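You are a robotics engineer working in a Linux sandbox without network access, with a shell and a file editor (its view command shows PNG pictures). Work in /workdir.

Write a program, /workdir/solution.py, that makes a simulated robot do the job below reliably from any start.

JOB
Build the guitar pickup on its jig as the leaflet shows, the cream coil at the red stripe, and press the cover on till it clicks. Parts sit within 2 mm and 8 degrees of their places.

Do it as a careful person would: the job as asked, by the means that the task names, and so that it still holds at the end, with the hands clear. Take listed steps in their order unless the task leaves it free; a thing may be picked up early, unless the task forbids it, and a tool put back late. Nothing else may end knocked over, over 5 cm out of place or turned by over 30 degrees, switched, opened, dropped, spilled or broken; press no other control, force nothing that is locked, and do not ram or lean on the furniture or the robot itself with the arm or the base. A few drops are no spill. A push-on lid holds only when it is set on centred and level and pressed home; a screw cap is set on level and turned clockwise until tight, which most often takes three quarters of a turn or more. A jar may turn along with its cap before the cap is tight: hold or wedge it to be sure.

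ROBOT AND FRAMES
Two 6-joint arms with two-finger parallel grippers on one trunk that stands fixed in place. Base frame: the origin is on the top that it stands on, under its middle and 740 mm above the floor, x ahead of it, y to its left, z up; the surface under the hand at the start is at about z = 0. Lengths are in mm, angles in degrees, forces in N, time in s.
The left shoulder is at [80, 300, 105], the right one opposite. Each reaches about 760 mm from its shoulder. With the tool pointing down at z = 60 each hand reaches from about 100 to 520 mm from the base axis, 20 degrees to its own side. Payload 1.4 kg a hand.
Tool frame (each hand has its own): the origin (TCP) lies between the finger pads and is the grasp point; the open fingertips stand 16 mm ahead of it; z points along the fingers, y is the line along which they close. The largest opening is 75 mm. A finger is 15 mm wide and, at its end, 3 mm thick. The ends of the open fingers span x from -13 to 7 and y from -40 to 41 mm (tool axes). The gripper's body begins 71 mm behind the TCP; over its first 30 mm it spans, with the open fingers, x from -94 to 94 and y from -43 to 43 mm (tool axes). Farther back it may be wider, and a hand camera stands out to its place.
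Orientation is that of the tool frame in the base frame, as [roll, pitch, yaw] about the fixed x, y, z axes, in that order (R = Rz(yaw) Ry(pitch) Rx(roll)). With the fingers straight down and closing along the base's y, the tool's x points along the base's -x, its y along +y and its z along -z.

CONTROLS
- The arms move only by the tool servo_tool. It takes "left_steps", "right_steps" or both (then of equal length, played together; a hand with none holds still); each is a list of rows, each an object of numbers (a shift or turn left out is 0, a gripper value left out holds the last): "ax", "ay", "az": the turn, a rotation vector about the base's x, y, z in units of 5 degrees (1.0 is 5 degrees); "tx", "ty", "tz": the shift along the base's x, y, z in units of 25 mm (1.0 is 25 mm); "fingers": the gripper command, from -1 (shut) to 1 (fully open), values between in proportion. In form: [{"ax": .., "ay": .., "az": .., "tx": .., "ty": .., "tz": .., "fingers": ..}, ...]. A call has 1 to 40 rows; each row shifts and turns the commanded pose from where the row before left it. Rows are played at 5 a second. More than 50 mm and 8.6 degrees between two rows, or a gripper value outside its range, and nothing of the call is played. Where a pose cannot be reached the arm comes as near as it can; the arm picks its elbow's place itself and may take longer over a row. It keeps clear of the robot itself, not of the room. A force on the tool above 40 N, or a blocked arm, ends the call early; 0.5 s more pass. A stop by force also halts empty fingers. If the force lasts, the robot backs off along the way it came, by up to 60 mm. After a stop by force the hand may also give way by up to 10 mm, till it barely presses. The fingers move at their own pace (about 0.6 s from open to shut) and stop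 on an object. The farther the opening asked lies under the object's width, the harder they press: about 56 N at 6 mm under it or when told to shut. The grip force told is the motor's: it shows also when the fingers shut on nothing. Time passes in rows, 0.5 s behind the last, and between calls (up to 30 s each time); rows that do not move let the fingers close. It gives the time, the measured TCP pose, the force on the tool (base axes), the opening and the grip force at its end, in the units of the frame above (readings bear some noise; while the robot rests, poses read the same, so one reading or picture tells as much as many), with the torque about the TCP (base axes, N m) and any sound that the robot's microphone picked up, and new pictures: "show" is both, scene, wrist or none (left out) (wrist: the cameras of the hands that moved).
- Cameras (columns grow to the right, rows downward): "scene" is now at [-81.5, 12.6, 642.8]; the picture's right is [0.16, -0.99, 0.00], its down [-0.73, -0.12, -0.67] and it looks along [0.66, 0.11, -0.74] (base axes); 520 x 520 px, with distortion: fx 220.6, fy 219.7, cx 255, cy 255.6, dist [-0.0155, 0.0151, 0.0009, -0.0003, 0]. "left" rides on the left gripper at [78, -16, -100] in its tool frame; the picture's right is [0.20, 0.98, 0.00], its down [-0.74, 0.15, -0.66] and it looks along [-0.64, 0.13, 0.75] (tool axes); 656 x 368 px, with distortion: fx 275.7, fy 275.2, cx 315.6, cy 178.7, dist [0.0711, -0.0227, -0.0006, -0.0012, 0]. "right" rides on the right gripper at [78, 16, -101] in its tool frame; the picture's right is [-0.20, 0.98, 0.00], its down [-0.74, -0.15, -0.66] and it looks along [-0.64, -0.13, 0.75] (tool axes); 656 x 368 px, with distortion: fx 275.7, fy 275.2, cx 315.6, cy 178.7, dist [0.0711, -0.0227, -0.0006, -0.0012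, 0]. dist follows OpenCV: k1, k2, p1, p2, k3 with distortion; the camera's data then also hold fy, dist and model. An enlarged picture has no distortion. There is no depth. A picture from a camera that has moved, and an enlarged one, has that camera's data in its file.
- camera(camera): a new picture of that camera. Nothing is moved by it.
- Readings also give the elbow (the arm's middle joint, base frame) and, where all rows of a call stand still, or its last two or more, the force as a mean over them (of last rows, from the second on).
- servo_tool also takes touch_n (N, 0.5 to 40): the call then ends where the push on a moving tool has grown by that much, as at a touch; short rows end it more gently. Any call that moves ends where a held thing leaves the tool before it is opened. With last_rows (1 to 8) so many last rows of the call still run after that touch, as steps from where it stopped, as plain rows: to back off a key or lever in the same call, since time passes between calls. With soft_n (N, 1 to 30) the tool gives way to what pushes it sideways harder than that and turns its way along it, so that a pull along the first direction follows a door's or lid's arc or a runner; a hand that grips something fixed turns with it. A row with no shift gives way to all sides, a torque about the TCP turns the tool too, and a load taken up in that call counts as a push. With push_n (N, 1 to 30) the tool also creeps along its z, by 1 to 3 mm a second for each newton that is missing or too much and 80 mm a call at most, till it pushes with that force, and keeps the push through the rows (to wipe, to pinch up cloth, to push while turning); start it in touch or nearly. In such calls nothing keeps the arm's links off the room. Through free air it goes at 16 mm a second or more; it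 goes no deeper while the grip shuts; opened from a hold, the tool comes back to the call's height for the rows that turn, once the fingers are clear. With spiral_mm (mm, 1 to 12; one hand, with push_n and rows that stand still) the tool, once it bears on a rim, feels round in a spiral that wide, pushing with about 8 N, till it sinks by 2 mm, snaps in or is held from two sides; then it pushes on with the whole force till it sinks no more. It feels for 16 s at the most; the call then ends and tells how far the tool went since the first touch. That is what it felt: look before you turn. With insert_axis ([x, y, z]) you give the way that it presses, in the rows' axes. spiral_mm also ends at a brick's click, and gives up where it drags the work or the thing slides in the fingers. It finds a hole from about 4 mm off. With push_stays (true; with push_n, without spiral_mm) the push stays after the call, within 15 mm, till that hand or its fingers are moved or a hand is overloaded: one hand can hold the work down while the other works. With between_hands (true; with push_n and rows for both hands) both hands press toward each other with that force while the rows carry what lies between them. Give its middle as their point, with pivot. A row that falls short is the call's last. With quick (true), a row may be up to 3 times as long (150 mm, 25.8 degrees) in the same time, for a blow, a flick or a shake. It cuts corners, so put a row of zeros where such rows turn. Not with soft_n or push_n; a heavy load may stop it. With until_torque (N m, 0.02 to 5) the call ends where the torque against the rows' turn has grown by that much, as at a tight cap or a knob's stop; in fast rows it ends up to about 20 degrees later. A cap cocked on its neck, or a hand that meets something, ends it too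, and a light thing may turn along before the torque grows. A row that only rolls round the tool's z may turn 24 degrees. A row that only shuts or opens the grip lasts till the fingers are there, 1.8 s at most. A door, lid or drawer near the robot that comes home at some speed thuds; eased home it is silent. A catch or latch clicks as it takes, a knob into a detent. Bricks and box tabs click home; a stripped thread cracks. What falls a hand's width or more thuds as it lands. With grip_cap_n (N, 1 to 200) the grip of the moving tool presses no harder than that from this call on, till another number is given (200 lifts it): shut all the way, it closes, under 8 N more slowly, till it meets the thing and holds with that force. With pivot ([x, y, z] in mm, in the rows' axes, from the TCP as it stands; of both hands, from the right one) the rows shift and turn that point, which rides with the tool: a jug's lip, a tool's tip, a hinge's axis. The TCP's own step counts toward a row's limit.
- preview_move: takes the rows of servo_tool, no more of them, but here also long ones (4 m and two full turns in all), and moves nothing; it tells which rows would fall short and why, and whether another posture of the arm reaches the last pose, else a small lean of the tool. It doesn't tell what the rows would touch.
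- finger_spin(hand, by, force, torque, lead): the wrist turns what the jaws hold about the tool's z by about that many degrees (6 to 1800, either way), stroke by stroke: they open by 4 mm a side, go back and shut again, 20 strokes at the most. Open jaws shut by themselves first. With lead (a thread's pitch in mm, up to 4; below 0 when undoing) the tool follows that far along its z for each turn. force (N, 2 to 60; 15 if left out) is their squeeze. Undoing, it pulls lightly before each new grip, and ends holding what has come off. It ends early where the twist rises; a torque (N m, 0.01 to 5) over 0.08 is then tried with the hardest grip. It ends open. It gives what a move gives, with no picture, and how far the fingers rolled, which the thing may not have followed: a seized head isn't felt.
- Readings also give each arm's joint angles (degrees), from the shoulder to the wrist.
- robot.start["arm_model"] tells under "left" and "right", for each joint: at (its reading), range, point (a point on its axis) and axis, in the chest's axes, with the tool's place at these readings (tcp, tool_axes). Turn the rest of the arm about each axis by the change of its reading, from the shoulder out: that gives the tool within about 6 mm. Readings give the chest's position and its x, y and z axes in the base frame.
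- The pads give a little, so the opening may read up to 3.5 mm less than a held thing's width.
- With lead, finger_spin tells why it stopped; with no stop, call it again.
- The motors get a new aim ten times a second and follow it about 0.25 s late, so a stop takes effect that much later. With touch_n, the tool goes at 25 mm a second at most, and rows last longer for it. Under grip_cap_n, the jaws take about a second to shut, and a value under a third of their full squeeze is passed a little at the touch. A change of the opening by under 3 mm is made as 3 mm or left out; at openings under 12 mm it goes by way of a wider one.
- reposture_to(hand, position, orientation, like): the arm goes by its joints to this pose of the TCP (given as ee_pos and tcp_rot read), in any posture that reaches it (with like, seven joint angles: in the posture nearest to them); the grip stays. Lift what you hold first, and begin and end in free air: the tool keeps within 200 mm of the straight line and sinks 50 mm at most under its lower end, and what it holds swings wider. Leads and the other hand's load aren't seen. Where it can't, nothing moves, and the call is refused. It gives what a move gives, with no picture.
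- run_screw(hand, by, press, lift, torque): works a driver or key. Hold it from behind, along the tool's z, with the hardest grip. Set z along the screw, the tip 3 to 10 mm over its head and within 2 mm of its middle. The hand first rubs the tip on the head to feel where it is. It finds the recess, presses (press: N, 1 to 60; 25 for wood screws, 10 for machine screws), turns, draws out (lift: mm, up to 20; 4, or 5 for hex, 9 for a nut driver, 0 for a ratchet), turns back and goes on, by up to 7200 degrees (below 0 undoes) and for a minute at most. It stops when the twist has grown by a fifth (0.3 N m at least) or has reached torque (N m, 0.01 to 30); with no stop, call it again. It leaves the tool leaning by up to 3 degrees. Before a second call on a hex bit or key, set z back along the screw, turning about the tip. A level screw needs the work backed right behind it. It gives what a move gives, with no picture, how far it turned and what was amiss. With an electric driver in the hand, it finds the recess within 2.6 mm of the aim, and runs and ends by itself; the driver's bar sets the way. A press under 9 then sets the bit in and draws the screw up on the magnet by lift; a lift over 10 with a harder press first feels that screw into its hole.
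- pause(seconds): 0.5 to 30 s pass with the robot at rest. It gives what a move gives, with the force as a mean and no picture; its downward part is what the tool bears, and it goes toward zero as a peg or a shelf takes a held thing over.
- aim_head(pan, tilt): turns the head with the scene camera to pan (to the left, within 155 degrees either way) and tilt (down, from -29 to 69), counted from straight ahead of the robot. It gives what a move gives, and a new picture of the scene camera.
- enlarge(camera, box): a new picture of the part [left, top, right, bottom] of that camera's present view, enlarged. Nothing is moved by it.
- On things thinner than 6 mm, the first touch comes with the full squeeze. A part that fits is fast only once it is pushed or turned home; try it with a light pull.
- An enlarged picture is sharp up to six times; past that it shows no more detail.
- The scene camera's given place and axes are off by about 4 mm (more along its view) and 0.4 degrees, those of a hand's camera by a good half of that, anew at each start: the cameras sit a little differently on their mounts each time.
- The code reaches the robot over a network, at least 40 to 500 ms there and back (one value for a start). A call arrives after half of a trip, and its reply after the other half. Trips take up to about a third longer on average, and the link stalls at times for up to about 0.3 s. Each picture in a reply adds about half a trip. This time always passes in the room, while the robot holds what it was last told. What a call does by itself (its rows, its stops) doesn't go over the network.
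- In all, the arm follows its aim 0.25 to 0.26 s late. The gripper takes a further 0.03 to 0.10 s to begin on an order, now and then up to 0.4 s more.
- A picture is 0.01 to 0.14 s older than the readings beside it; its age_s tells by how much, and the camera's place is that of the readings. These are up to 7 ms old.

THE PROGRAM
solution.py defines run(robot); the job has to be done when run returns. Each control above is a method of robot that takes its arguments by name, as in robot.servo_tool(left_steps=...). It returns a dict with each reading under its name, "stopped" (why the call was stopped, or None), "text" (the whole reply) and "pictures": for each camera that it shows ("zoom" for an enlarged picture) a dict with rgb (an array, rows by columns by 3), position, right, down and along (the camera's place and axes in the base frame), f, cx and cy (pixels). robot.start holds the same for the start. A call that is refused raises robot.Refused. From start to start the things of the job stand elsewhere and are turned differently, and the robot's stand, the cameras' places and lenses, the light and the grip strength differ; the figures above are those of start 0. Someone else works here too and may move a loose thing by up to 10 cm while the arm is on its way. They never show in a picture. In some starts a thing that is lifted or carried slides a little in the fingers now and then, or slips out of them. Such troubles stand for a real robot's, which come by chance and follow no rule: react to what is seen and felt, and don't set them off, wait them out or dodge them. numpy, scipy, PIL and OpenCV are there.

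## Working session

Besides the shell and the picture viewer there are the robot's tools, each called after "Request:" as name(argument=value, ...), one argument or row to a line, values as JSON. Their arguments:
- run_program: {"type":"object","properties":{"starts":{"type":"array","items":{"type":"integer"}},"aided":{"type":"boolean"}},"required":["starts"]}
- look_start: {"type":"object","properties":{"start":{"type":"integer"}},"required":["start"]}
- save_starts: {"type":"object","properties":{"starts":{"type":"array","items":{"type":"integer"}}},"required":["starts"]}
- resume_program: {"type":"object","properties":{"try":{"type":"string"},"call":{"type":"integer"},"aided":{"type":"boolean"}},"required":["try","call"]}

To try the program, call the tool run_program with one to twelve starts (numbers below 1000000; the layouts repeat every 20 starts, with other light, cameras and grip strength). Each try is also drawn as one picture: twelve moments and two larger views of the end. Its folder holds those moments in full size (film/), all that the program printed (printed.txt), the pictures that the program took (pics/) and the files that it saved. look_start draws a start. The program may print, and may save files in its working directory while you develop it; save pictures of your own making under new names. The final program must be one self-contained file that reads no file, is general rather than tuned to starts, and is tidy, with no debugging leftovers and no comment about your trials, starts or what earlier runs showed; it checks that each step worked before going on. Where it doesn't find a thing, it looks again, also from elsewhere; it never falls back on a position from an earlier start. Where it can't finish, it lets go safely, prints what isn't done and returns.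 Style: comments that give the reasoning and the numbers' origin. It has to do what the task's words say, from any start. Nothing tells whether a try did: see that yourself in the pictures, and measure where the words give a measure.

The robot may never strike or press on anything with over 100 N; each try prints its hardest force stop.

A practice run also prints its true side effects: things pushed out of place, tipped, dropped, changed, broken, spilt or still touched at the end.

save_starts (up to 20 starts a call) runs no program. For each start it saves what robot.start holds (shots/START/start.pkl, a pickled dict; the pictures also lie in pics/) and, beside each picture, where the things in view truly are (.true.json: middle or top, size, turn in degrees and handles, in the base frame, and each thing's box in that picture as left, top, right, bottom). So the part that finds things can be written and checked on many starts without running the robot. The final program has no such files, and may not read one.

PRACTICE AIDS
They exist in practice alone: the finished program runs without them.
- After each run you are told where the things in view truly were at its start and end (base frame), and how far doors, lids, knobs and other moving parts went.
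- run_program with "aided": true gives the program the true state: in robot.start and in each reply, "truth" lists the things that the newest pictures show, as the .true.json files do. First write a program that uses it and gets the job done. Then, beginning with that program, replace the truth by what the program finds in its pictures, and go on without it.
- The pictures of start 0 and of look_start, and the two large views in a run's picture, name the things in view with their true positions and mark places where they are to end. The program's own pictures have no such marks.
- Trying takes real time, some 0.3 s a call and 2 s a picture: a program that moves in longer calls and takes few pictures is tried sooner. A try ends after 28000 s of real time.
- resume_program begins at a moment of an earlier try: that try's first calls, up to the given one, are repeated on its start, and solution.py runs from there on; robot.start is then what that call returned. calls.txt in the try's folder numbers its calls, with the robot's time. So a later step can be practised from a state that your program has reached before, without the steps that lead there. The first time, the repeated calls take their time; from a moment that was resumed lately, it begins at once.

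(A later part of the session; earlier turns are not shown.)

```bash
cd /workdir; cat dev/src/i_job.py
```

```text
# ---------------------------------------------------------------- the work

SAFE = 72.0     # travelling height of the hand's lowest point: the finished pickup stands 51 mm high
PATIENCE = 3600   # seconds after which the job is given up: four times what it takes
PARKED = np.array([-75.0, 0, 100, 80, 90, 0])   # folded, and swung outward
# The joints that may take up an error, the finest first: the wrist's have short levers and little play.
TEAMS = ([YAW], [PITCH], [PITCH, YAW], [PITCH, YAW, ROLL], [ELBOW, PITCH, YAW, ROLL], [BASE, PITCH, YAW, ROLL],
         [BASE, ELBOW, PITCH, YAW, ROLL])


class Impasse(Exception):
    """There is no way to go on."""


def shows_poorly(part, T):
    """A hand that is to take a fallen pole looks along it, so that it is faint and may seem to stand; a hand
    that leans may have a board's edge in the way."""
    return fallen(part) or part.kind is POLE and angle(T[:3, 2], -EZ) > 20


class Course:
    """A frame that rides on the tool and the frame in the room that it is to meet, both from poses().

    span is the lever with which an error in yaw counts, 0 for a round thing."""

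    def __init__(self, arm, poses, span):
        self.arm, self.poses, self.span = arm, poses, span

    def height(self):
        link, goal = self.poses()
        return (self.arm.T @ link)[2, 3] - goal[2, 3]

    def rise(self):
        link, goal = self.poses()
        q = self.arm.q + self.arm.bias
        end = self.arm.solve(goal @ inv(link), q)
        return self.arm.rise(q if end is None else end, link)

    def crossing(self, height):
        """The true joint angles at which the way down passes that height over the goal."""
        link, goal = self.poses()
        q, v = self.arm.q + self.arm.bias, self.rise()
        for _ in range(3):
            q = q - v * ((self.arm.chain(q)[0] @ link)[2, 3] - goal[2, 3] - height)
        return q

    def go(self, height, **how):
        """A short way is left to the shoulder alone: it mends the shoulder's own slip, along the same arc."""
        dq = self.crossing(height) - self.arm.q - self.arm.bias
        if abs(self.height() - height) < 3.5 and not dq[ELBOW]:
            dq[PITCH] = 0
        self.arm.nudge(dq, together=True, **how)

    def correction(self, aim, play, slant):
        """(miss, joint steps that mend it). The miss is 1 at play mm aside or slant degrees of tilt."""
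        link, goal = self.poses()
        T, J = self.arm.chain(self.crossing(aim))
        J = np.r_[J[:3] + np.radians(cross(J[3:].T, T[:3, :3] @ link[:3, 3])).T, J[3:]]
        along = J @ self.rise()
        W = np.array([1 / play, 1 / play, 0, 1 / slant, 1 / slant, np.radians(self.span) / play])
        e = offset(goal, T @ link)
        if not self.span:
            e[3:] = np.degrees(cross((T @ link)[:3, 2], goal[:3, 2]))
        A, b = W[:, None] * (J - np.outer(along, J[2]) / along[2]), W * e
        for team in TEAMS:
            dq = np.zeros(6)
            dq[team] = np.linalg.solve(A[:, team].T @ A[:, team] + 0.01 * np.eye(len(team)), A[:, team].T @ b)
            left = b - A @ dq
            if norm(left[[0, 1, 5]]) < 0.55 and norm(left[3:5]) < 0.85:
                break
        miss = max(norm(b[[0, 1, 5]]), norm(b[3:5]))
        log('   error', e[[0, 1, 3, 4, 5]], 'h %.1f miss %.2f' % (self.height(), miss))  #D
        return miss, np.where(np.abs(dq) * norm(A.T) > 0.15, dq, 0)


class Job:
    def __init__(self, robot):
        self.robot, self.table = robot, Table()
        self.arms = [Arm(robot, hand) for hand in ("left", "right")]
        self.view, self.screens = None, []    # the last picture, and what may hide things in it
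        self.stale, self.astray = True, None  # whether the map has to be made anew; the seat whose part is on its way
        self.failed, self.asides = [], []     # the tool's poses in failed grips; where parts have been set aside

    # ------------------------------------------------------------ looking

    def survey(self, lacking=None):
        """Maps the table with the scene camera, from another head pose if the first doesn't show it."""
        for arm in self.arms:
            self.park(arm)
        for pan, tilt in ((0, 60), (12, 52), (-12, 66)):
            wide = View(self.robot.aim_head(pan=pan, tilt=tilt)["pictures"]["scene"])
            top = overhead([View(self.robot.enlarge(camera="scene", box=box)["pictures"]["zoom"])
                            for box in tiles_of(wide)])
            dump('survey', self, wide, top)  #D
            if self.table.map(wide, top, lacking):
                self.stale = False
                return
        raise Impasse("the jig and the two boards are not in sight")

    def look(self, arm, points=None, least=0, near=(), sought=None):
        """Takes a picture round the points, or a wide one, and corrects the held part, the arm and the
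        near things by it. A sought thing, whose place is less sure, is searched for in it."""
        view = self.view = arm.picture(points, least)
        shown = [thing for thing in self.table.things() if view.shows(thing)]
        screens = self.screens = [(body, 0.7) for body in arm.blind] + [(thing, 0.2) for thing in shown]
        state = freeze(self, arm, view, near, sought)  #D
        if arm.held:
            self.look_in_hand(arm, view, screens)
        plate = self.table.seats[0]
        if plate.part in near:   # the jig's pins hold it within 0.5 mm, but its parallel edges could let the fit creep
            plate.part.T = plate.T
        marks = [thing for thing in shown if thing.steady] + list(near)
        # A board's corner alone leaves the distance open; the size of big parts settles it.
        extras = [thing for thing in shown if points is None and thing.carrier is None and thing not in marks
                  and thing.kind in (BASEPLATE, BOBBIN, COVER) and view.sees(thing.p)][:3]
        free = {thing: thing.cov for thing in list(near) + extras}
        priors, cov = {body: body.T for body in [arm, *shown, *near]}, arm.J @ arm.doubt @ arm.J.T
        for wider in (1, 6, None):
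            if wider is None:
                snap(view, marks, screens, state, fit)  #D
                raise Trouble("the jig or a board is not where it was")
            fit = seek(view, arm, wider * cov, marks + extras, screens, free)
            # A true fit confirms 0.6 to 0.9 of the fixtures' edges.
            if sum(fit.count[thing] * (fit.share[thing] - 0.42) for thing in marks if thing.steady) > -4:
                break
            log('   POOR', shares(fit))  #D
            for body, T in priors.items():
                body.T = T
        if sought:
            prior = sought.T
            seek(view, sought, sought.cov + spread(1.5, 0.5), [sought], screens)
            fit = Fit({arm: cov, sought: sought.cov} | free, [(view, body, screens) for body in marks + [sought]],
                      (4, 3, 2.5, 2), priors | {sought: prior})
        before = arm.bias  #D
        arm.trust(fit.cov[arm])
        if sum(count * fit.share[thing] for thing, count in fit.count.items() if thing.kind is not POLE) > 30:
            arm.anchor = arm.bias
        elif np.abs(arm.bias - arm.anchor).max() > 4:   # a lone pole is too faint a guide to be followed far
            arm.bias = arm.anchor
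            raise Trouble("the hand has lost its bearings")
        log('   look', least, 'dbias', arm.bias - before, shares(fit), 'sd', np.sqrt(np.diag(fit.cov[arm]))[:3])  #D
        if points is None: log('   bias', arm.hand, arm.q.round(), arm.bias)  #D
        snap(view, list(fit.count) + ([arm.held] if arm.held else []), screens, state, fit)  #D
        for thing in extras:
            thing.T = priors[thing]
        if points is None:
            arm.doubt += np.eye(6) * 0.25 ** 2   # a wide picture can mistake edges that lie 2 mm apart
            # Where one fixture fits poorly, it has been pushed a little, and is mapped anew after this move.
            self.stale |= any(fit.count[thing] > 60 and fit.share[thing] < 0.52 for thing in self.table.fixtures)
        return fit

    def look_in_hand(self, arm, view, screens):
        """Fits the held part close to where it was taken; where that fits worse than before, it has slid."""
        part, R, y = arm.held, both(arm.T[:3, :3]), arm.T[:3, 1]
        tight = R @ np.diag(np.square([0.2, 0.15, 0.25, 1.0, 1.5, 1.0])) @ R.T
        # It may sink between the pads by some millimetres, or swivel on them by some degrees.
        sinks = 2.5 * np.r_[EZ - y[2] * y, 0, 0, 0]
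        swivels = 8 * np.r_[np.radians(cross(y, part.p - carry(arm.T, (TIP - 3) * EZ))), y]
        loose = 3 * tight + np.outer(sinks, sinks) + np.outer(swivels, swivels)
        fit = Fit({part: tight}, [(view, part, screens)], priors={part: arm.T @ arm.taken})
        share, link = fit.share[part], part.link
        log('   held', offset(part.link, arm.taken), round(share, 2), int(fit.count[part]))  #D
        if share < 0.8 * part.share:
            fit = seek(view, part, loose, [part], screens)
            log('   slid?', offset(part.link, arm.taken), round(fit.share[part], 2), int(fit.count[part]))  #D
            if fit.share[part] > (max(share + 0.2, 0.6) if part.kind is POLE else share + 0.08):
                log('   SLID')  #D
                arm.taken, part.share = part.link, fit.share[part]
            else:
                part.link = link

    def refine(self, arm, part):
        """Takes a close picture of the part; tells whether a big one is in it about where it was thought."""
        before = part.T
        fit = self.look(arm, part.p + circle(part.shape.radius + 14, 0), 280, sought=None if part.kind is POLE else part)
        if fit.share[part] > 0.55:
            part.checked, part.sure = True, 1.0
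            log('  found', nm(part), offset(part.T, before), round(fit.share[part], 2))  #D
        else:
            part.T = before
        return fit.share[part] > 0.55

    def confirm(self, arm, part):
        """Finds the part anew with the camera of the hand that hovers over it, and the big parts beside it,
        which the fingers have to pass. One that isn't there is struck off the map, unless it has been seen
        from close by and is now half hidden, or is a pole, which may show but faintly."""
        self.look(arm)
        for other in self.table.neighbours(part):
            if other.kind is not POLE and not other.checked and self.view.sees(other.p, 30):
                self.refine(arm, other)
        if self.refine(arm, part) or part.checked and shows_poorly(part, arm.T):
            return True
        before = part.T  #D
        dump('inspect', self, arm, part)  #D
        seen = self.table.revise(self.view, part.kind, part.p, 25, arm.blind)
        log('  revised', part in seen, offset(part.T, before), [(p.colour, round(p.sure, 2), round(getattr(p, 'value', 0), 2)) for p in seen])  #D
        snap(self.view, seen, ())  #D
        if part in seen or part.checked and (part.kind is POLE or share_in_sight(self.view, part, self.screens) < 0.65):
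            return True
        self.table.strike(part)
        return False

    def locate(self, part, seat):
        """Fits the part to the last picture: in the seat, or else standing out of it or tipped. Tells whether
        it is there in one of these ways."""
        screens = [screen for screen in self.screens if screen[0] is not part]
        if part.kind is POLE:
            starts = [(raised(seat.T, h), spread(0.15, 0.7, 1, 0.8)) for h in (0, 2.5, 5, 7.5, 10, 12.5)]
        else:
            tips = [(k * roll, 0, 0) for roll in (8, 18) for k in SIGNS] + [(0, k * pitch, 0) for pitch in (3, 7) for k in SIGNS]
            starts = [(seat.T, spread(0.5, 0.7, 1, 0.3))]
            for T in (seat.T @ pose(turn(tip)) for tip in tips):
                sunk = part.shape.corners[:, 2].min() - (part.shape.corners @ T[2, :3]).min()
                starts.append((raised(T, sunk), spread(1.2, 5, 2, 1)))
        results = []
        for part.T, cov in starts:
            share = Fit({part: cov}, [(self.view, part, screens)], (5, 4, 3, 2.5, 2)).share[part]
            log('     locate', offset(part.T, seat.T), round(share, 2))  #D
            # A part that is askew has more ways to fit by chance.
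            results.append((share + 0.07 * (not results), share, part.T))
        _, share, part.T = max(results, key=lambda result: result[0])
        part.cov = spread(0.7, 2, 1.5, 0.5)
        snap(self.view, [part], self.screens)  #D
        log('  PLACED', offset(part.T, seat.T), round(share, 2))  #D
        if part.kind is POLE and (seat.holds(part) or share < 0.55):
            # Of a seated pole little more shows than of the hole's own rim, so the colours have to tell.
            part.T = seat.T
            if angle(self.view.p - part.p, EZ) > 68:   # a grazing view shows little of the flange
                return share > 0.6 and filling(self.view, seat, screens) == seat.colour
            if not covered(self.view, seat, screens):
                return filling(self.view, seat, screens) == seat.colour
            found = detect(self.view, POLE, [part.p + 11 * EZ], 22, self.table.resting([part]), 1, self.table.clutter,
                           self.view.carrier.blind)
            log('  COVERED', [(p.p - part.p, p.T[2, 2], p.sure, p.colour) for p in found])  #D
            part.T = (found + [part])[0].T
            return not seat.holds(part) and seat.error(part)[0] < 25
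        return share > 0.5 and seat.colour in (None, colour_of(self.view, part, screens))

    def inspect(self, seat):
        """Looks at the pickup from above for a part that has gone astray, and may have fallen on it or into place."""
        arm = self.hover(seat.T[:3, 3])
        if arm is None:
            return
        self.look(arm, None, 0, seat.supports())
        self.look(arm, carry(self.table.fixtures[0].T, rect(130, 90, 40)), 200, seat.supports())
        dump('astray', self, arm, seat)  #D
        for like in self.table.open_seats(seat.name):
            part = Thing(seat.kind, like.T)
            part.colour, part.checked = seat.colour, True
            if self.locate(part, like):
                self.table.loose = [other for other in self.table.loose
                                    if other.kind is not part.kind or norm(other.p - part.p) > 10] + [part]
                self.table.accept(part, like)
                return
        self.table.revise(self.view, seat.kind, seat.T[:3, 3], 50, arm.blind)

    def sweep(self, kind, cell):
        """Searches a square of the table with a hand's camera."""
        if arm := self.hover(cell):
            self.look(arm)
            self.look(arm, cell + circle(70, 0), 300)
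            dump('sweep', self, arm, cell)  #D
            seen = self.table.revise(self.view, kind, cell, 55, arm.blind)
            log('SWEEP', cell, [(p.colour, p.p, round(p.sure, 2)) for p in seen])  #D

    # ------------------------------------------------------------ moving
< truncated lines 267-356 >
...]) > within and len(left) < 7:
            course.go(height + (1.6 - within) * (left[-1] > 4), pace=0.6)
            left.append(course.height() - height)
        if min(left) > within:
            course.arm.band = band   # something bears, which is no friction to be learned
        return min(left) <= within

    def bear_down(self, course):
        """Goes down slowly, aiming 3.5 mm under the goal, till the part bears on something."""
        for k in range(4):
            before = course.height()
            course.go(-3.5, pace=0.4, learn=False)
            if course.height() < -0.3 or k and before - course.height() < 0.4:
                break

    # ------------------------------------------------------------ taking and placing

    def take(self, part, grip):
        """Closes the hand, which hovers over the part, on it."""
        arm = grip.arm
        # A lying pole's highlight would draw a loose fit aside.
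        shift = 0.35 if fallen(part) else 0.7
        part.cov = spread(shift, 0.5, 1.0, 0.15) if lies_flat(part.T) else spread(shift, 1.5, 1.0, 0.5)
        course, fits = Course(arm, lambda: (TIPS, part.T @ grip.link @ TIPS), 25), []

        def look(least=280):
            return self.look(arm, np.r_[part.corners(), carry(part.T @ grip.link, [TIP * EZ])], least, [part])

        def watch():
            """The part's fit stays about as good as it was, unless the part is moved or knocked over."""
            fit = look()
            if fit.count[part] > 15:
                fits.append(fit.share[part])
                if fits[-1] < (0.6 * max(fits) if max(fits) > 0.55 else 0.25 * (part.kind is not POLE)):
                    raise Trouble("the part is no longer there")

        depth = part.corners()[:, 2].max() - course.poses()[1][2, 3]
        for _ in range(3):
            if not self.steer(course, depth + 7, 0, 0.9, 2.5, watch):
                raise Trouble("the hand does not come over the part")
            self.settle(course, 0, grip.slack)
            watch()
            self.settle(course, 0, grip.slack + 0.3)
            if course.correction(0, 2.5, 6)[0] < 1 and course.height() < grip.slack + 1:
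                break
            log('AGAIN')  #D
            course.go(depth + 8)
        else:
            raise Trouble("the fingers do not come down round the part")
        arm.grip(0)
        log('  closed', arm.opening, grip.width)  #D
        # The pads give, so that the opening reads 1 to 2 mm under the width.
        if not max(1.5, grip.width - 3.5) < arm.opening < grip.width + 1.5:
            if arm.opening < 1.5 and sum(norm(T[:3, 3] - arm.p) < 25 for T in self.failed) > 1:
                self.table.strike(part)
            arm.grip(grip.opening)
            raise Trouble("the fingers have not closed on the part")
        part.T = arm.T @ grip.settled(part, inv(arm.T) @ part.T)
        part.cov = spread(0.4, 1.0, 1.0, 0.2)
        part.share, part.origin = look(200).share[part], part.T
        if part.share < 0.6:   # a faint part doesn't keep the fit from drifting off the fingers' middle
            part.T = arm.T @ grip.settled(part, inv(arm.T) @ part.T)
        part.ride(arm)
        arm.held, arm.taken, arm.width = part, part.link, arm.opening
        log('  link', offset(part.link, inv(grip.link)), round(part.share, 2))  #D

    def bring(self, arm, goals, leniences):
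        """Carries the held part over the best of the goals, and gives that."""
        part = arm.held
        for lenience in leniences:
            best = best_place(arm, part.kind, inv(part.link), arm.width + 1, goals, self.table.bodies(), lenience)
            if best:
                break
        else:
            raise Trouble("there is no way to set the part down")
        if lenience: log('LENIENT', lenience)  #D
        _, goal, alike = best
        arm.taken = part.link = part.link @ inv(alike)
        self.travel(arm, arm.posture(goal @ inv(part.link)))
        return goal

    def release(self, arm):
        """Opens the fingers 2.5 mm to each side of the part and draws them up clear of it."""
        part, arm.held = arm.held, None
        part.ride(None)
        if arm.adrift:   # after a press, the hand would shoot down as it opens
            arm.resync()
        arm.grip(min(OPEN, arm.width + 6.5))
        # With one finger over the other, the part may have come to lie on the lower one.
        out = np.linalg.solve(arm.J, np.r_[-arm.T[:3, 2], 0, 0, 0])
        arm.nudge(22 * (out if abs(arm.T[2, 1]) > 0.3 else arm.rise(arm.q + arm.bias, TIPS)), pace=1.2, together=True)

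    def spare_goals(self, arm):
        """Where the held part may be set down; a pole best where a hand takes it with ease from there to its seat."""
        part, bodies = arm.held, self.table.bodies()
        # A place that has been tried before has not helped.
        goals = [(goal, cost + 3 * repeats(goal, self.asides)) for goal, cost in self.table.spare_places(part)]
        goals = sorted(goals + [(part.origin, 16)], key=lambda goal: goal[1])
        seats = [seat for seat in self.table.seats if seat.takes(part) and seat.parent.part and not seat.part]
        for goal, cost in goals if seats and part.kind is POLE else ():
            if cost < 5 and best_place(arm, POLE, inv(part.link), arm.width + 1, [(goal, 0)], bodies):
                # Standing a lying pole up takes a grip that costs 4.8, and 7 in all at the best.
                grip = plan(self.arms, Thing(POLE, goal), seats[0].goals(), bodies, (), dearest=4.9)
                if grip and grip.total < 7.6:
                    return [(goal, -3)] + goals
        return goals

    def set_aside(self, arm):
        """Sets the held part down on free ground."""
        part = arm.held
        goal = self.bring(arm, self.spare_goals(arm), (0, 1, 3, 50))
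        self.asides.append(goal)
        log('ASIDE', goal[:3, 3], goal[2, :3])  #D
        self.look(arm)
        course = Course(arm, lambda: (part.link, goal), 0 if part.kind is POLE else 15)
        self.steer(course, 12, 0, 2.0, 3.0, lambda: self.look(arm))
        self.settle(course, 0.3, 1.0)
        self.release(arm)
        part.T, part.cov, part.checked = pose(levelled(goal[:3, :3]), part.p), spread(4, 1.5, 5, 2), False
        part.T = (Relief(self.table.resting([part])).landings(part, part.p + EZ) + [part.T])[0]

    def place(self, arm, seat):
        """Sets the held part into its seat. One that comes to lie askew stays a loose part."""
        part = arm.held
        drop = self.bring(arm, seat.goals(), (0, 0.8, 1.6))[2, 3] - seat.T[2, 3]
        foot = at(z=part.shape.corners[:, 2].min())
        course = Course(arm, lambda: (part.link @ foot, seat.T @ foot), 0 if part.kind is POLE else part.kind.half[0])
        near = seat.supports()
        self.look(arm, None, 0, near)

        def look():
            return self.look(arm, np.r_[part.corners(), carry(seat.parent.part.T, rect(84, 36, 0))], 200, near)

        arm.clicked = False
        for _ in range(4):
            if not self.steer(course, seat.hover, seat.aim, seat.play, 2.0 if part.kind is POLE else 1.3, look):
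                raise Trouble("the part does not come over its place")
            if seat.colour == "cream":
                part.colour = colour_of(self.view, part, self.screens)
                if not seat.takes(part):
                    raise Trouble("this is the other coil")
            # A pole that stops short stands on the hole's rim, however low it seems to be.
            stuck = drop > 0 and not self.settle(course, drop, 1.3)
            if not drop:
                self.bear_down(course)
            arm.doubt += np.eye(6) * 0.15 ** 2
            look()
            course.correction(drop, 1, 1)  #D
            if not stuck and course.height() < seat.caught and (part.kind is not COVER or self.press(arm)):
                break
            log('NOT IN')  #D
            ray, off = unit(part.p - self.view.p), MOUTH - 0.3 - course.height()
            if part.kind is POLE and 0.9 < abs(off) < 4.5 and ray[2] < -0.6:
                # Its foot is on the coil, which tells what a picture can't: its place along the line of sight.
                part.T = nudged(part.T, np.r_[off * ray / ray[2], 0, 0, 0])
                arm.taken = part.link
            if arm.adrift:
                arm.resync()
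            course.go(seat.hover + 1)
        else:
            raise Trouble("the part does not go in")
        if part.kind is COVER:   # the click has told that it is home
            part.T = seat.T
            self.table.accept(part, seat)
            return self.release(arm)
        self.release(arm)
        arm.grip(OPEN)   # narrow fingers can hide the part
        part.T = seat.T
        look()
        dump('placed', self, arm, part, seat)  #D
        if not self.locate(part, seat):
            raise Trouble("the part is not to be seen in its place")
        self.table.accept(part, seat)

    def press(self, arm):
        """Presses the held cover down, ever harder, till it clicks; a push fit takes 24 N at the most."""
        for force in (10, 20, 30):
            try:
                arm.adrift = True
                arm.play([arm.aim] * 8, push_n=force, push_stays=True)
            except Trouble:
                if not arm.clicked:
                    raise
            if arm.clicked:
                break
        return arm.clicked

    # ------------------------------------------------------------ the whole job

    def source(self, seat):
        """The parts that may be for this seat. Where there are none, the scene camera searches all the table, then
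        the hands' cameras do square by square, from the part's board and the jig outward; all that twice."""
        board, jig = self.table.board_of(seat.kind).p, seat.T[:3, 3]
        cells = sorted(cells_round(board, 4), key=lambda cell: min(norm(cell - board), norm(cell - jig) + 100))
        while not (parts := self.table.candidates(seat)):
            log('SEARCH', seat.searches, len(cells))  #D
            rounds, step = divmod(seat.searches, len(cells) + 1)
            seat.searches += 1
            if rounds == 2:
                raise Impasse("no %s is to be found" % seat.name)
            if step:
                self.sweep(seat.kind, cells[step - 1])
            else:
                self.table.empty = [] if rounds else self.table.empty
                self.survey(seat.kind)
        return parts

    def choose(self, seat):
        """(part, grip, whether it goes straight to the seat) for the next move; no grip asks for a closer look.

        What has fallen on the jig comes first. Where no grip serves both for taking and for placing, the
        part is only set aside in a better pose; where none takes it, its nearest neighbour is."""
        parts = self.table.intruders()[:1] or self.source(seat)
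        options = [(part, True, 0) for part in parts if seat.takes(part) and (part.kind is POLE or abs(part.T[2, 2]) > 0.7)]
        options += [(part, False, 0) for part in parts + self.table.neighbours(parts[0])]
        for part, direct, lenience in options + [(part, False, by) for by in (0.8, 1.8) for part in parts]:
            goals = seat.goals() if direct else self.table.spare_places(part)
            grip = plan(self.arms, part, goals, self.table.bodies(), self.failed, lenience)
            if grip and not part.checked and shows_poorly(part, part.T @ grip.link):
                return part, None, direct
            if grip or not (direct or part.checked):
                return part, grip, direct
        raise Trouble("no grip takes the " + seat.name)

    def fill(self, seat):
        """One move toward filling the seat."""
        part, grip, direct = self.choose(seat)
        before = part.T
        if grip:
            arm = grip.arm
            log('grip', nm(part), part.p, part.T[2, :3], direct, arm.hand, 'cost %.1f' % grip.cost, grip.width, grip.opening, 'tool', (part.T @ grip.link)[:3, 1:3].T.ravel())  #D
            # A leaning hand sees the part only from back along its own axis.
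            T = part.T @ grip.link
            q = arm.posture(T @ at(z=-60)) if angle(T[:3, 2], -EZ) > 12 else None
            self.failed.append(T)
            self.travel(arm, arm.posture(T) if q is None or arm.room(q) < 10 else q, grip.opening)
            self.failed.pop()
        elif not (arm := self.hover(part.p, part.T[:3, 2] if fallen(part) else None)):
            return self.table.strike(part)
        if not grip: log('NO GRIP; inspecting', part.p)  #D
        if not self.confirm(arm, part) or self.table.accept(part, seat) or not grip or direct and not seat.takes(part):
            return
        T = part.T @ grip.link
        if norm(offset(part.T, before)[3:]) > 8 or pose_cost(arm, T, grip.opening, self.table.bodies(), grip.lenience + 0.4) is None:
            log('REPLAN')  #D
            return
        self.failed.append(T)
        self.take(part, grip)
        self.failed.pop()
        self.astray = seat
        if direct:
            self.place(arm, seat)
        else:
            self.set_aside(arm)
        self.astray = None

    def recover(self):
        """After trouble: sets down what a hand still holds, maps the table anew, and looks for a lost part on the jig."""
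        for arm in self.arms:
            if arm.adrift:
                arm.resync()
            if arm.held and arm.holds():
                self.set_aside(arm)
            elif arm.held:
                self.table.loose.remove(arm.held)
                arm.held, self.table.empty = None, []
        if self.stale:
            self.survey()
        if self.astray:
            self.astray.searches = 0
            self.inspect(self.astray)
            self.astray = None

    def build(self):
        for arm in self.arms:
            arm.calibrate()
        self.recover()
        while seat := next((seat for seat in self.table.seats if not seat.part), None):
            log('==', self.table.seats.index(seat), seat.name, 'try', seat.tries, 'call', self.robot.n, 't', self.robot.t, 'cpu %d' % time.process_time())  #D
            save(self, 's%d_%d.pkl' % (self.table.seats.index(seat), seat.tries), self.robot)  #D
            seat.tries += 1
            if seat.tries > 40 or max(arm.time for arm in self.arms) > PATIENCE:
                raise Impasse("the %s does not go into its place" % seat.name)
            try:
                self.recover()
                if not seat.part:
                    self.fill(seat)
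            except Trouble as trouble:
                log('TROUBLE', trouble, 'call', self.robot.n)  #D
                self.stale = True

    def finish(self):
        """Sets down what is still held and folds both arms away."""
        for arm in self.arms * 3:
            try:
                if arm.held and arm.holds():
                    self.set_aside(arm)
                arm.held = None
                self.park(arm)
            except Trouble:
                continue
```

```bash
cd /workdir; sed -n 265,358p dev/src/i_job.py; cat dev/src/e_things.py
```

```text
    # ------------------------------------------------------------ moving

    def outline(self, arm, opening=None):
        """Points on the hand and on what it holds, in tool axes."""
        X = hand_points(max(arm.opening, opening or 0))[0]
        return np.r_[X, carry(arm.held.link, arm.held.shape.corners)] if arm.held else X

    def lifted(self, arm, q, X):
        """These joint angles, with the hand raised till its lowest point is at the travelling height."""
        for _ in range(12):
            lack = SAFE - carry(arm.chain(q)[0], X)[:, 2].min()
            if lack < 1:
                break
            q = q + min(lack, 15) * arm.rise(q)
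        return q

    def travel(self, arm, goal, opening=None, then=()):
        """Goes up and over, to the travelling height above these true joint angles. Where the leaflet or the
        robot is in the way, the arm folds for the swing."""
        for other in self.arms:
            if other is not arm and not then:
                self.park(other)
        X = self.outline(arm, opening)
        a, b = self.lifted(arm, arm.q + arm.bias, X), self.lifted(arm, goal, X)

        def room(q):
            return min(clearance(carry(arm.chain(q)[0], X), self.table.walls).min(), arm.room(q))

        ways = []
        for fold in (0, 0.3, 0.6, 1):
            c, d = (q + fold * (PARKED - q) * [0, 1, 1, 1, 0, 0] for q in (a, b))
            over = [self.lifted(arm, q, X) for q in np.linspace(c, d, 9)]
            ways.append((min(room(q) for q in over), over[::2]))
            if ways[-1][0] > min(11, room(a) - 1, room(b) - 1):
                break
        if fold: log('FOLDED', [round(way[0]) for way in ways])  #D
        arm.follow([a, *max(ways, key=lambda way: way[0])[1], b, *then], opening)

    def park(self, arm):
        """Folds the arm and swings it outward, out of the scene camera's and the other arm's way."""
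        if np.abs(arm.q - PARKED).max() > 10:
            self.travel(arm, np.r_[arm.q[BASE], PARKED[1:]], then=[PARKED])

    def hover(self, place, axis=None):
        """Brings the nearest hand that gets there over the place, open, for a look; if it can, the camera looks
        across the axis. Gives its arm, or None."""
        X = hand_points(OPEN)[0]
        for arm in sorted(self.arms, key=lambda arm: norm(arm.points[BASE] - place)):
            out = (place - arm.points[BASE]) * [1, 1, 0]
            yaw = heading(out)
            across = 0 if axis is None else np.clip((heading(axis) - yaw) % 180 - 90, -65, 65)
            for twist, lean, back in ((across, 0, 0), (0, 0, 0), (0, 15, 20), (0, -20, -15), (0, 25, 60), (0, -30, -40)):
                T = pose(tool_down(yaw + twist, lean), place * [1, 1, 0] - back * unit(out) + (SAFE + TIP + 4) * EZ)
                q = arm.posture(T)
                if q is not None and q[ELBOW] > 14 and min(arm.room(q), clearance(carry(T, X), self.table.walls).min()) > 11:
                    self.travel(arm, q, OPEN)
                    return arm
        return None

    def steer(self, course, hover, aim, play, slant, look):
        """Brings the course's way down true, hover mm over its goal. The readings guide the joints, but
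        only a picture ends it. Gives up where a big miss does not shrink."""
        arm, blind, misses = course.arm, 1, []
        for _ in range(60):
            miss, dq = course.correction(aim, play, slant)
            height = course.height()
            placed = -1.5 < height - hover < 3.5
            if blind and (miss * play < 2.5 and placed or blind > 2):
                look()
                blind = 0
                continue
            if miss < 1 and placed:
                return True
            blind += 1
            # The elbow raises or lowers the hand by 5 mm a degree, so it needs room underneath.
            room = 6 if dq[ELBOW] or miss * play > 4 else 0
            if height < hover - 1.5 + room / 2 or miss < 1:
                course.go(hover + 0.5 + room)
                continue
            misses.append(miss * play)
            if len(misses) > 4 and min(misses[-4:]) > max(5, 0.7 * misses[-5]):
                break
            climb = hover + 0.5 + room - height - arm.J[2] @ dq
            arm.nudge(dq + course.rise() * climb * (not -2.5 - room < climb < 1.5))
        return False

    def settle(self, course, height, within):
        """Goes to that height, and tells whether the way down was free. The shoulder sticks and slips by
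        1.5 mm, so a long way is aimed short."""
        band, left = course.arm.band.copy(), [course.height() - height]
        while abs(left[-1]) > within and len(left) < 7:
            course.go(height + (1.6 - within) * (left[-1] > 4), pace=0.6)
            left.append(course.height() - height)
# ---------------------------------------------------------------- kinds of things

HALF_TURNS = [at(), at(yaw=180)]
FLIP = pose(turn([180, 0, 0]))
ANY_SIDE_UP = HALF_TURNS + [T @ FLIP for T in HALF_TURNS]
UPRIGHT, SIDEWAYS, OVERTURNED = [(0, 0, 0)], [(90, 0, 0), (-90, 0, 0)], [(180, 0, 0)]
PROPPED = [(17, 0, 0), (-17, 0, 0), (0, 17, 0), (0, -17, 0)]   # with one side or end on a board's edge


def rests(*groups, step=6, span=180):
    """For each group, the orientations of a thing that is tipped by one of its turns and then faces any way."""
    return [[turn(yaw * EZ) @ turn(face) for face in faces for yaw in range(0, span, step)] for faces in groups]


class Kind:
    """What is the same for all things of a kind.

    rests are the orientations that it is looked for in, and alike the turns that leave it looking the
    same. box is the part that the fingers may take (sizes, and the height of its top), grips are the
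    axes that they may close along with a cost for each, and depths how far down they go, the best first."""

    def __init__(self, shape, rests, alike=(np.eye(4),), box=None, grips=(), depths=(), colours=(None,)):
        self.shape, self.rests, self.alike, self.grips, self.depths = shape, rests, alike, grips, depths
        self.colours = colours
        if box:
            self.half = np.array(box[:3]) / 2
            self.middle = (box[3] - self.half[2]) * EZ


def bar(length, width, height, depths, colour):
    return Kind(Shape(1.0).block(length, width, -height / 2, height / 2), rests(UPRIGHT, SIDEWAYS[:1], PROPPED[2:]),
                ANY_SIDE_UP, (length, width, height, height / 2), ((1, 0), (0, 3), (2, 0.5)), depths, [colour])


JIG, COIL_BOARD, POLE_BOARD = (Kind(shape, rests(UPRIGHT, span=360))
                               for shape in (jig_shape(), coil_board_shape(), pole_board_shape()))
BASEPLATE = Kind(baseplate_shape(), rests(UPRIGHT, PROPPED, OVERTURNED), HALF_TURNS,
                 (68, 36, 6.8, 1.9), ((1, 0), (0, 4)), (9, 6.5, 4.5))
MAGNET = bar(58, 12.3, 5.85, (4.0, 3.0), "grey")
SPACER = bar(56, 4, 5.85, (3.2, 2.6), "wood")
BOBBIN = Kind(bobbin_shape(), rests(UPRIGHT, PROPPED, SIDEWAYS[:1]), ANY_SIDE_UP,
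              (66.7, 17.3, 11.04, 5.52), ((0, 0), (1, 0.5), (2, 0.5)), (14.5, 10.3, 8, 5), ("cream", "black"))
COVER = Kind(cover_shape(), rests(UPRIGHT, PROPPED, SIDEWAYS + OVERTURNED), HALF_TURNS,
             (71, 39, 19.54, 9.77), ((1, 0), (2, 0.5), (0, 6)), (10, 6.5, 4))
POLE = Kind(pole_shape(), [[np.eye(3)]] + rests(SIDEWAYS[:1], step=12) + rests([(27, 0, 0)], step=30, span=360),
            [at(yaw=yaw) @ T for yaw in range(0, 360, 15) for T in (at(), FLIP)],
            (4.76, 4.76, 18, 9), ((1, 0), (2, 2)), (6, 8, 4.2), ("silver", "gold"))


class Thing(Body):
    """A thing on the table. cov is how well its pose is known, sure how certainly it is there at all, and
    checked whether a hand's camera has seen it. A steady one serves as a landmark."""

    def __init__(self, kind, T, steady=False):
        super().__init__(T, kind.shape)
        self.kind, self.steady, self.colour, self.sure, self.checked = kind, steady, None, 1.0, False
        self.cov, self.share = spread(2.5, 0.7, 3, 0.4), 0.0


class Seat:
    """Where a part belongs: at link on its parent.

    The part waits hover mm over its seat, clear of its neighbours, till its way down is true within
    play mm at the height aim, where it first has to fit. Below the height caught it is sure to have
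    entered. drops are the heights over the seat at which it may be let go, each with a cost."""

    def __init__(self, name, kind, colour, parent, link, hover=0, aim=0, play=0, caught=0, drops=((0, 0),)):
        self.name, self.kind, self.colour, self.parent, self.link = name, kind, colour, parent, link
        self.hover, self.aim, self.play, self.caught, self.drops = hover, aim, play, caught, drops
        self.part, self.tries, self.searches = None, 0, 0

    @property
    def T(self):
        return self.parent.part.T @ self.link

    def supports(self):
        """The parts under this seat."""
        return [seat.part for seat in (self.parent, self.parent.parent) if seat and not seat.part.steady]

    def goals(self):
        return [(raised(self.T, drop), cost) for drop, cost in self.drops]

    def error(self, part):
        """How far the part is from sitting here: (mm, degrees)."""
        poses = [part.T @ T for T in part.kind.alike]
        tilt = min(angle(T[:3, 2], self.T[:3, 2]) if part.kind is POLE else norm(offset(T, self.T)[3:]) for T in poses)
        return norm(part.p - self.T[:3, 3]), tilt

    def takes(self, part):
        """Only a close look tells the colour of a doubtful sighting."""
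        return part.kind is self.kind and (self.colour in (None, part.colour) or part.sure < LIKELY and not part.checked)

    def holds(self, part):
        """The task allows 2 mm and 8 degrees; the rest is left for the error of the measurement."""
        return np.all(np.less(self.error(part), (1.4, 5)))


MOUTH = 16.9   # how far a hole's mouth lies over the foot of the pole that stands in it


def seats_on(jig):
    """The seats in the leaflet's order. Each play is about half of what the lead-ins catch."""
    root = Seat("jig", JIG, None, None, at())
    root.part = jig
    # The plate rests on the jig's block; its legs meet the block 9.6 mm above that, its ears the pins at 5.7.
    plate = Seat("baseplate", BASEPLATE, None, root, at(z=33.2), 13, 5.5, 0.65, 3.5)
    # The bars pass the brass pins (10.75 mm high) and are caught by studs (2.1 mm high).
    seats = [plate, Seat("magnet", MAGNET, "grey", plate, at(z=2.93), 13, 1.5, 0.6, 1.4)]
    # Only the studs' side of a spacer's slot (12.25 to 16.85) has a lead-in, so the aim leans that way.
    seats += [Seat("spacer", SPACER, "wood", plate, at(y=14.2 * k, z=2.93), 13, 1.7, 0.4, 1.0) for k in SIGNS]
    # The pins' points stand 4.5 mm over the underside of a seated coil. The way down bends toward the
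    # robot, so the near coil goes first; the black one is then whichever coil is left.
    coils = [Seat(name, BOBBIN, colour, plate, at(y=y, z=11.8), 13.6, 3.6, 0.5, 2.6)
             for name, colour, y in (("cream coil", "cream", -9), ("black coil", None, 9))]
    seats += coils
    # Once a pole is in, it slides down.
    for metal, coil in zip(POLE.colours, coils):
        seats += [Seat(metal + " pole", POLE, metal, coil, at(x=x, z=-2.4), MOUTH + 4.1, MOUTH - 0.9, 0.38, MOUTH - 1,
                       ((12, 0), (13.7, 1.5))) for x in HOLES]
    # The cover's rim comes to lie on the coils; its foot passes them from 18.7 mm up, the plate's rim from 3.7.
    return seats + [Seat("cover", COVER, None, plate, at(z=8.8), 23, 17, 0.45, 5.0)]
```

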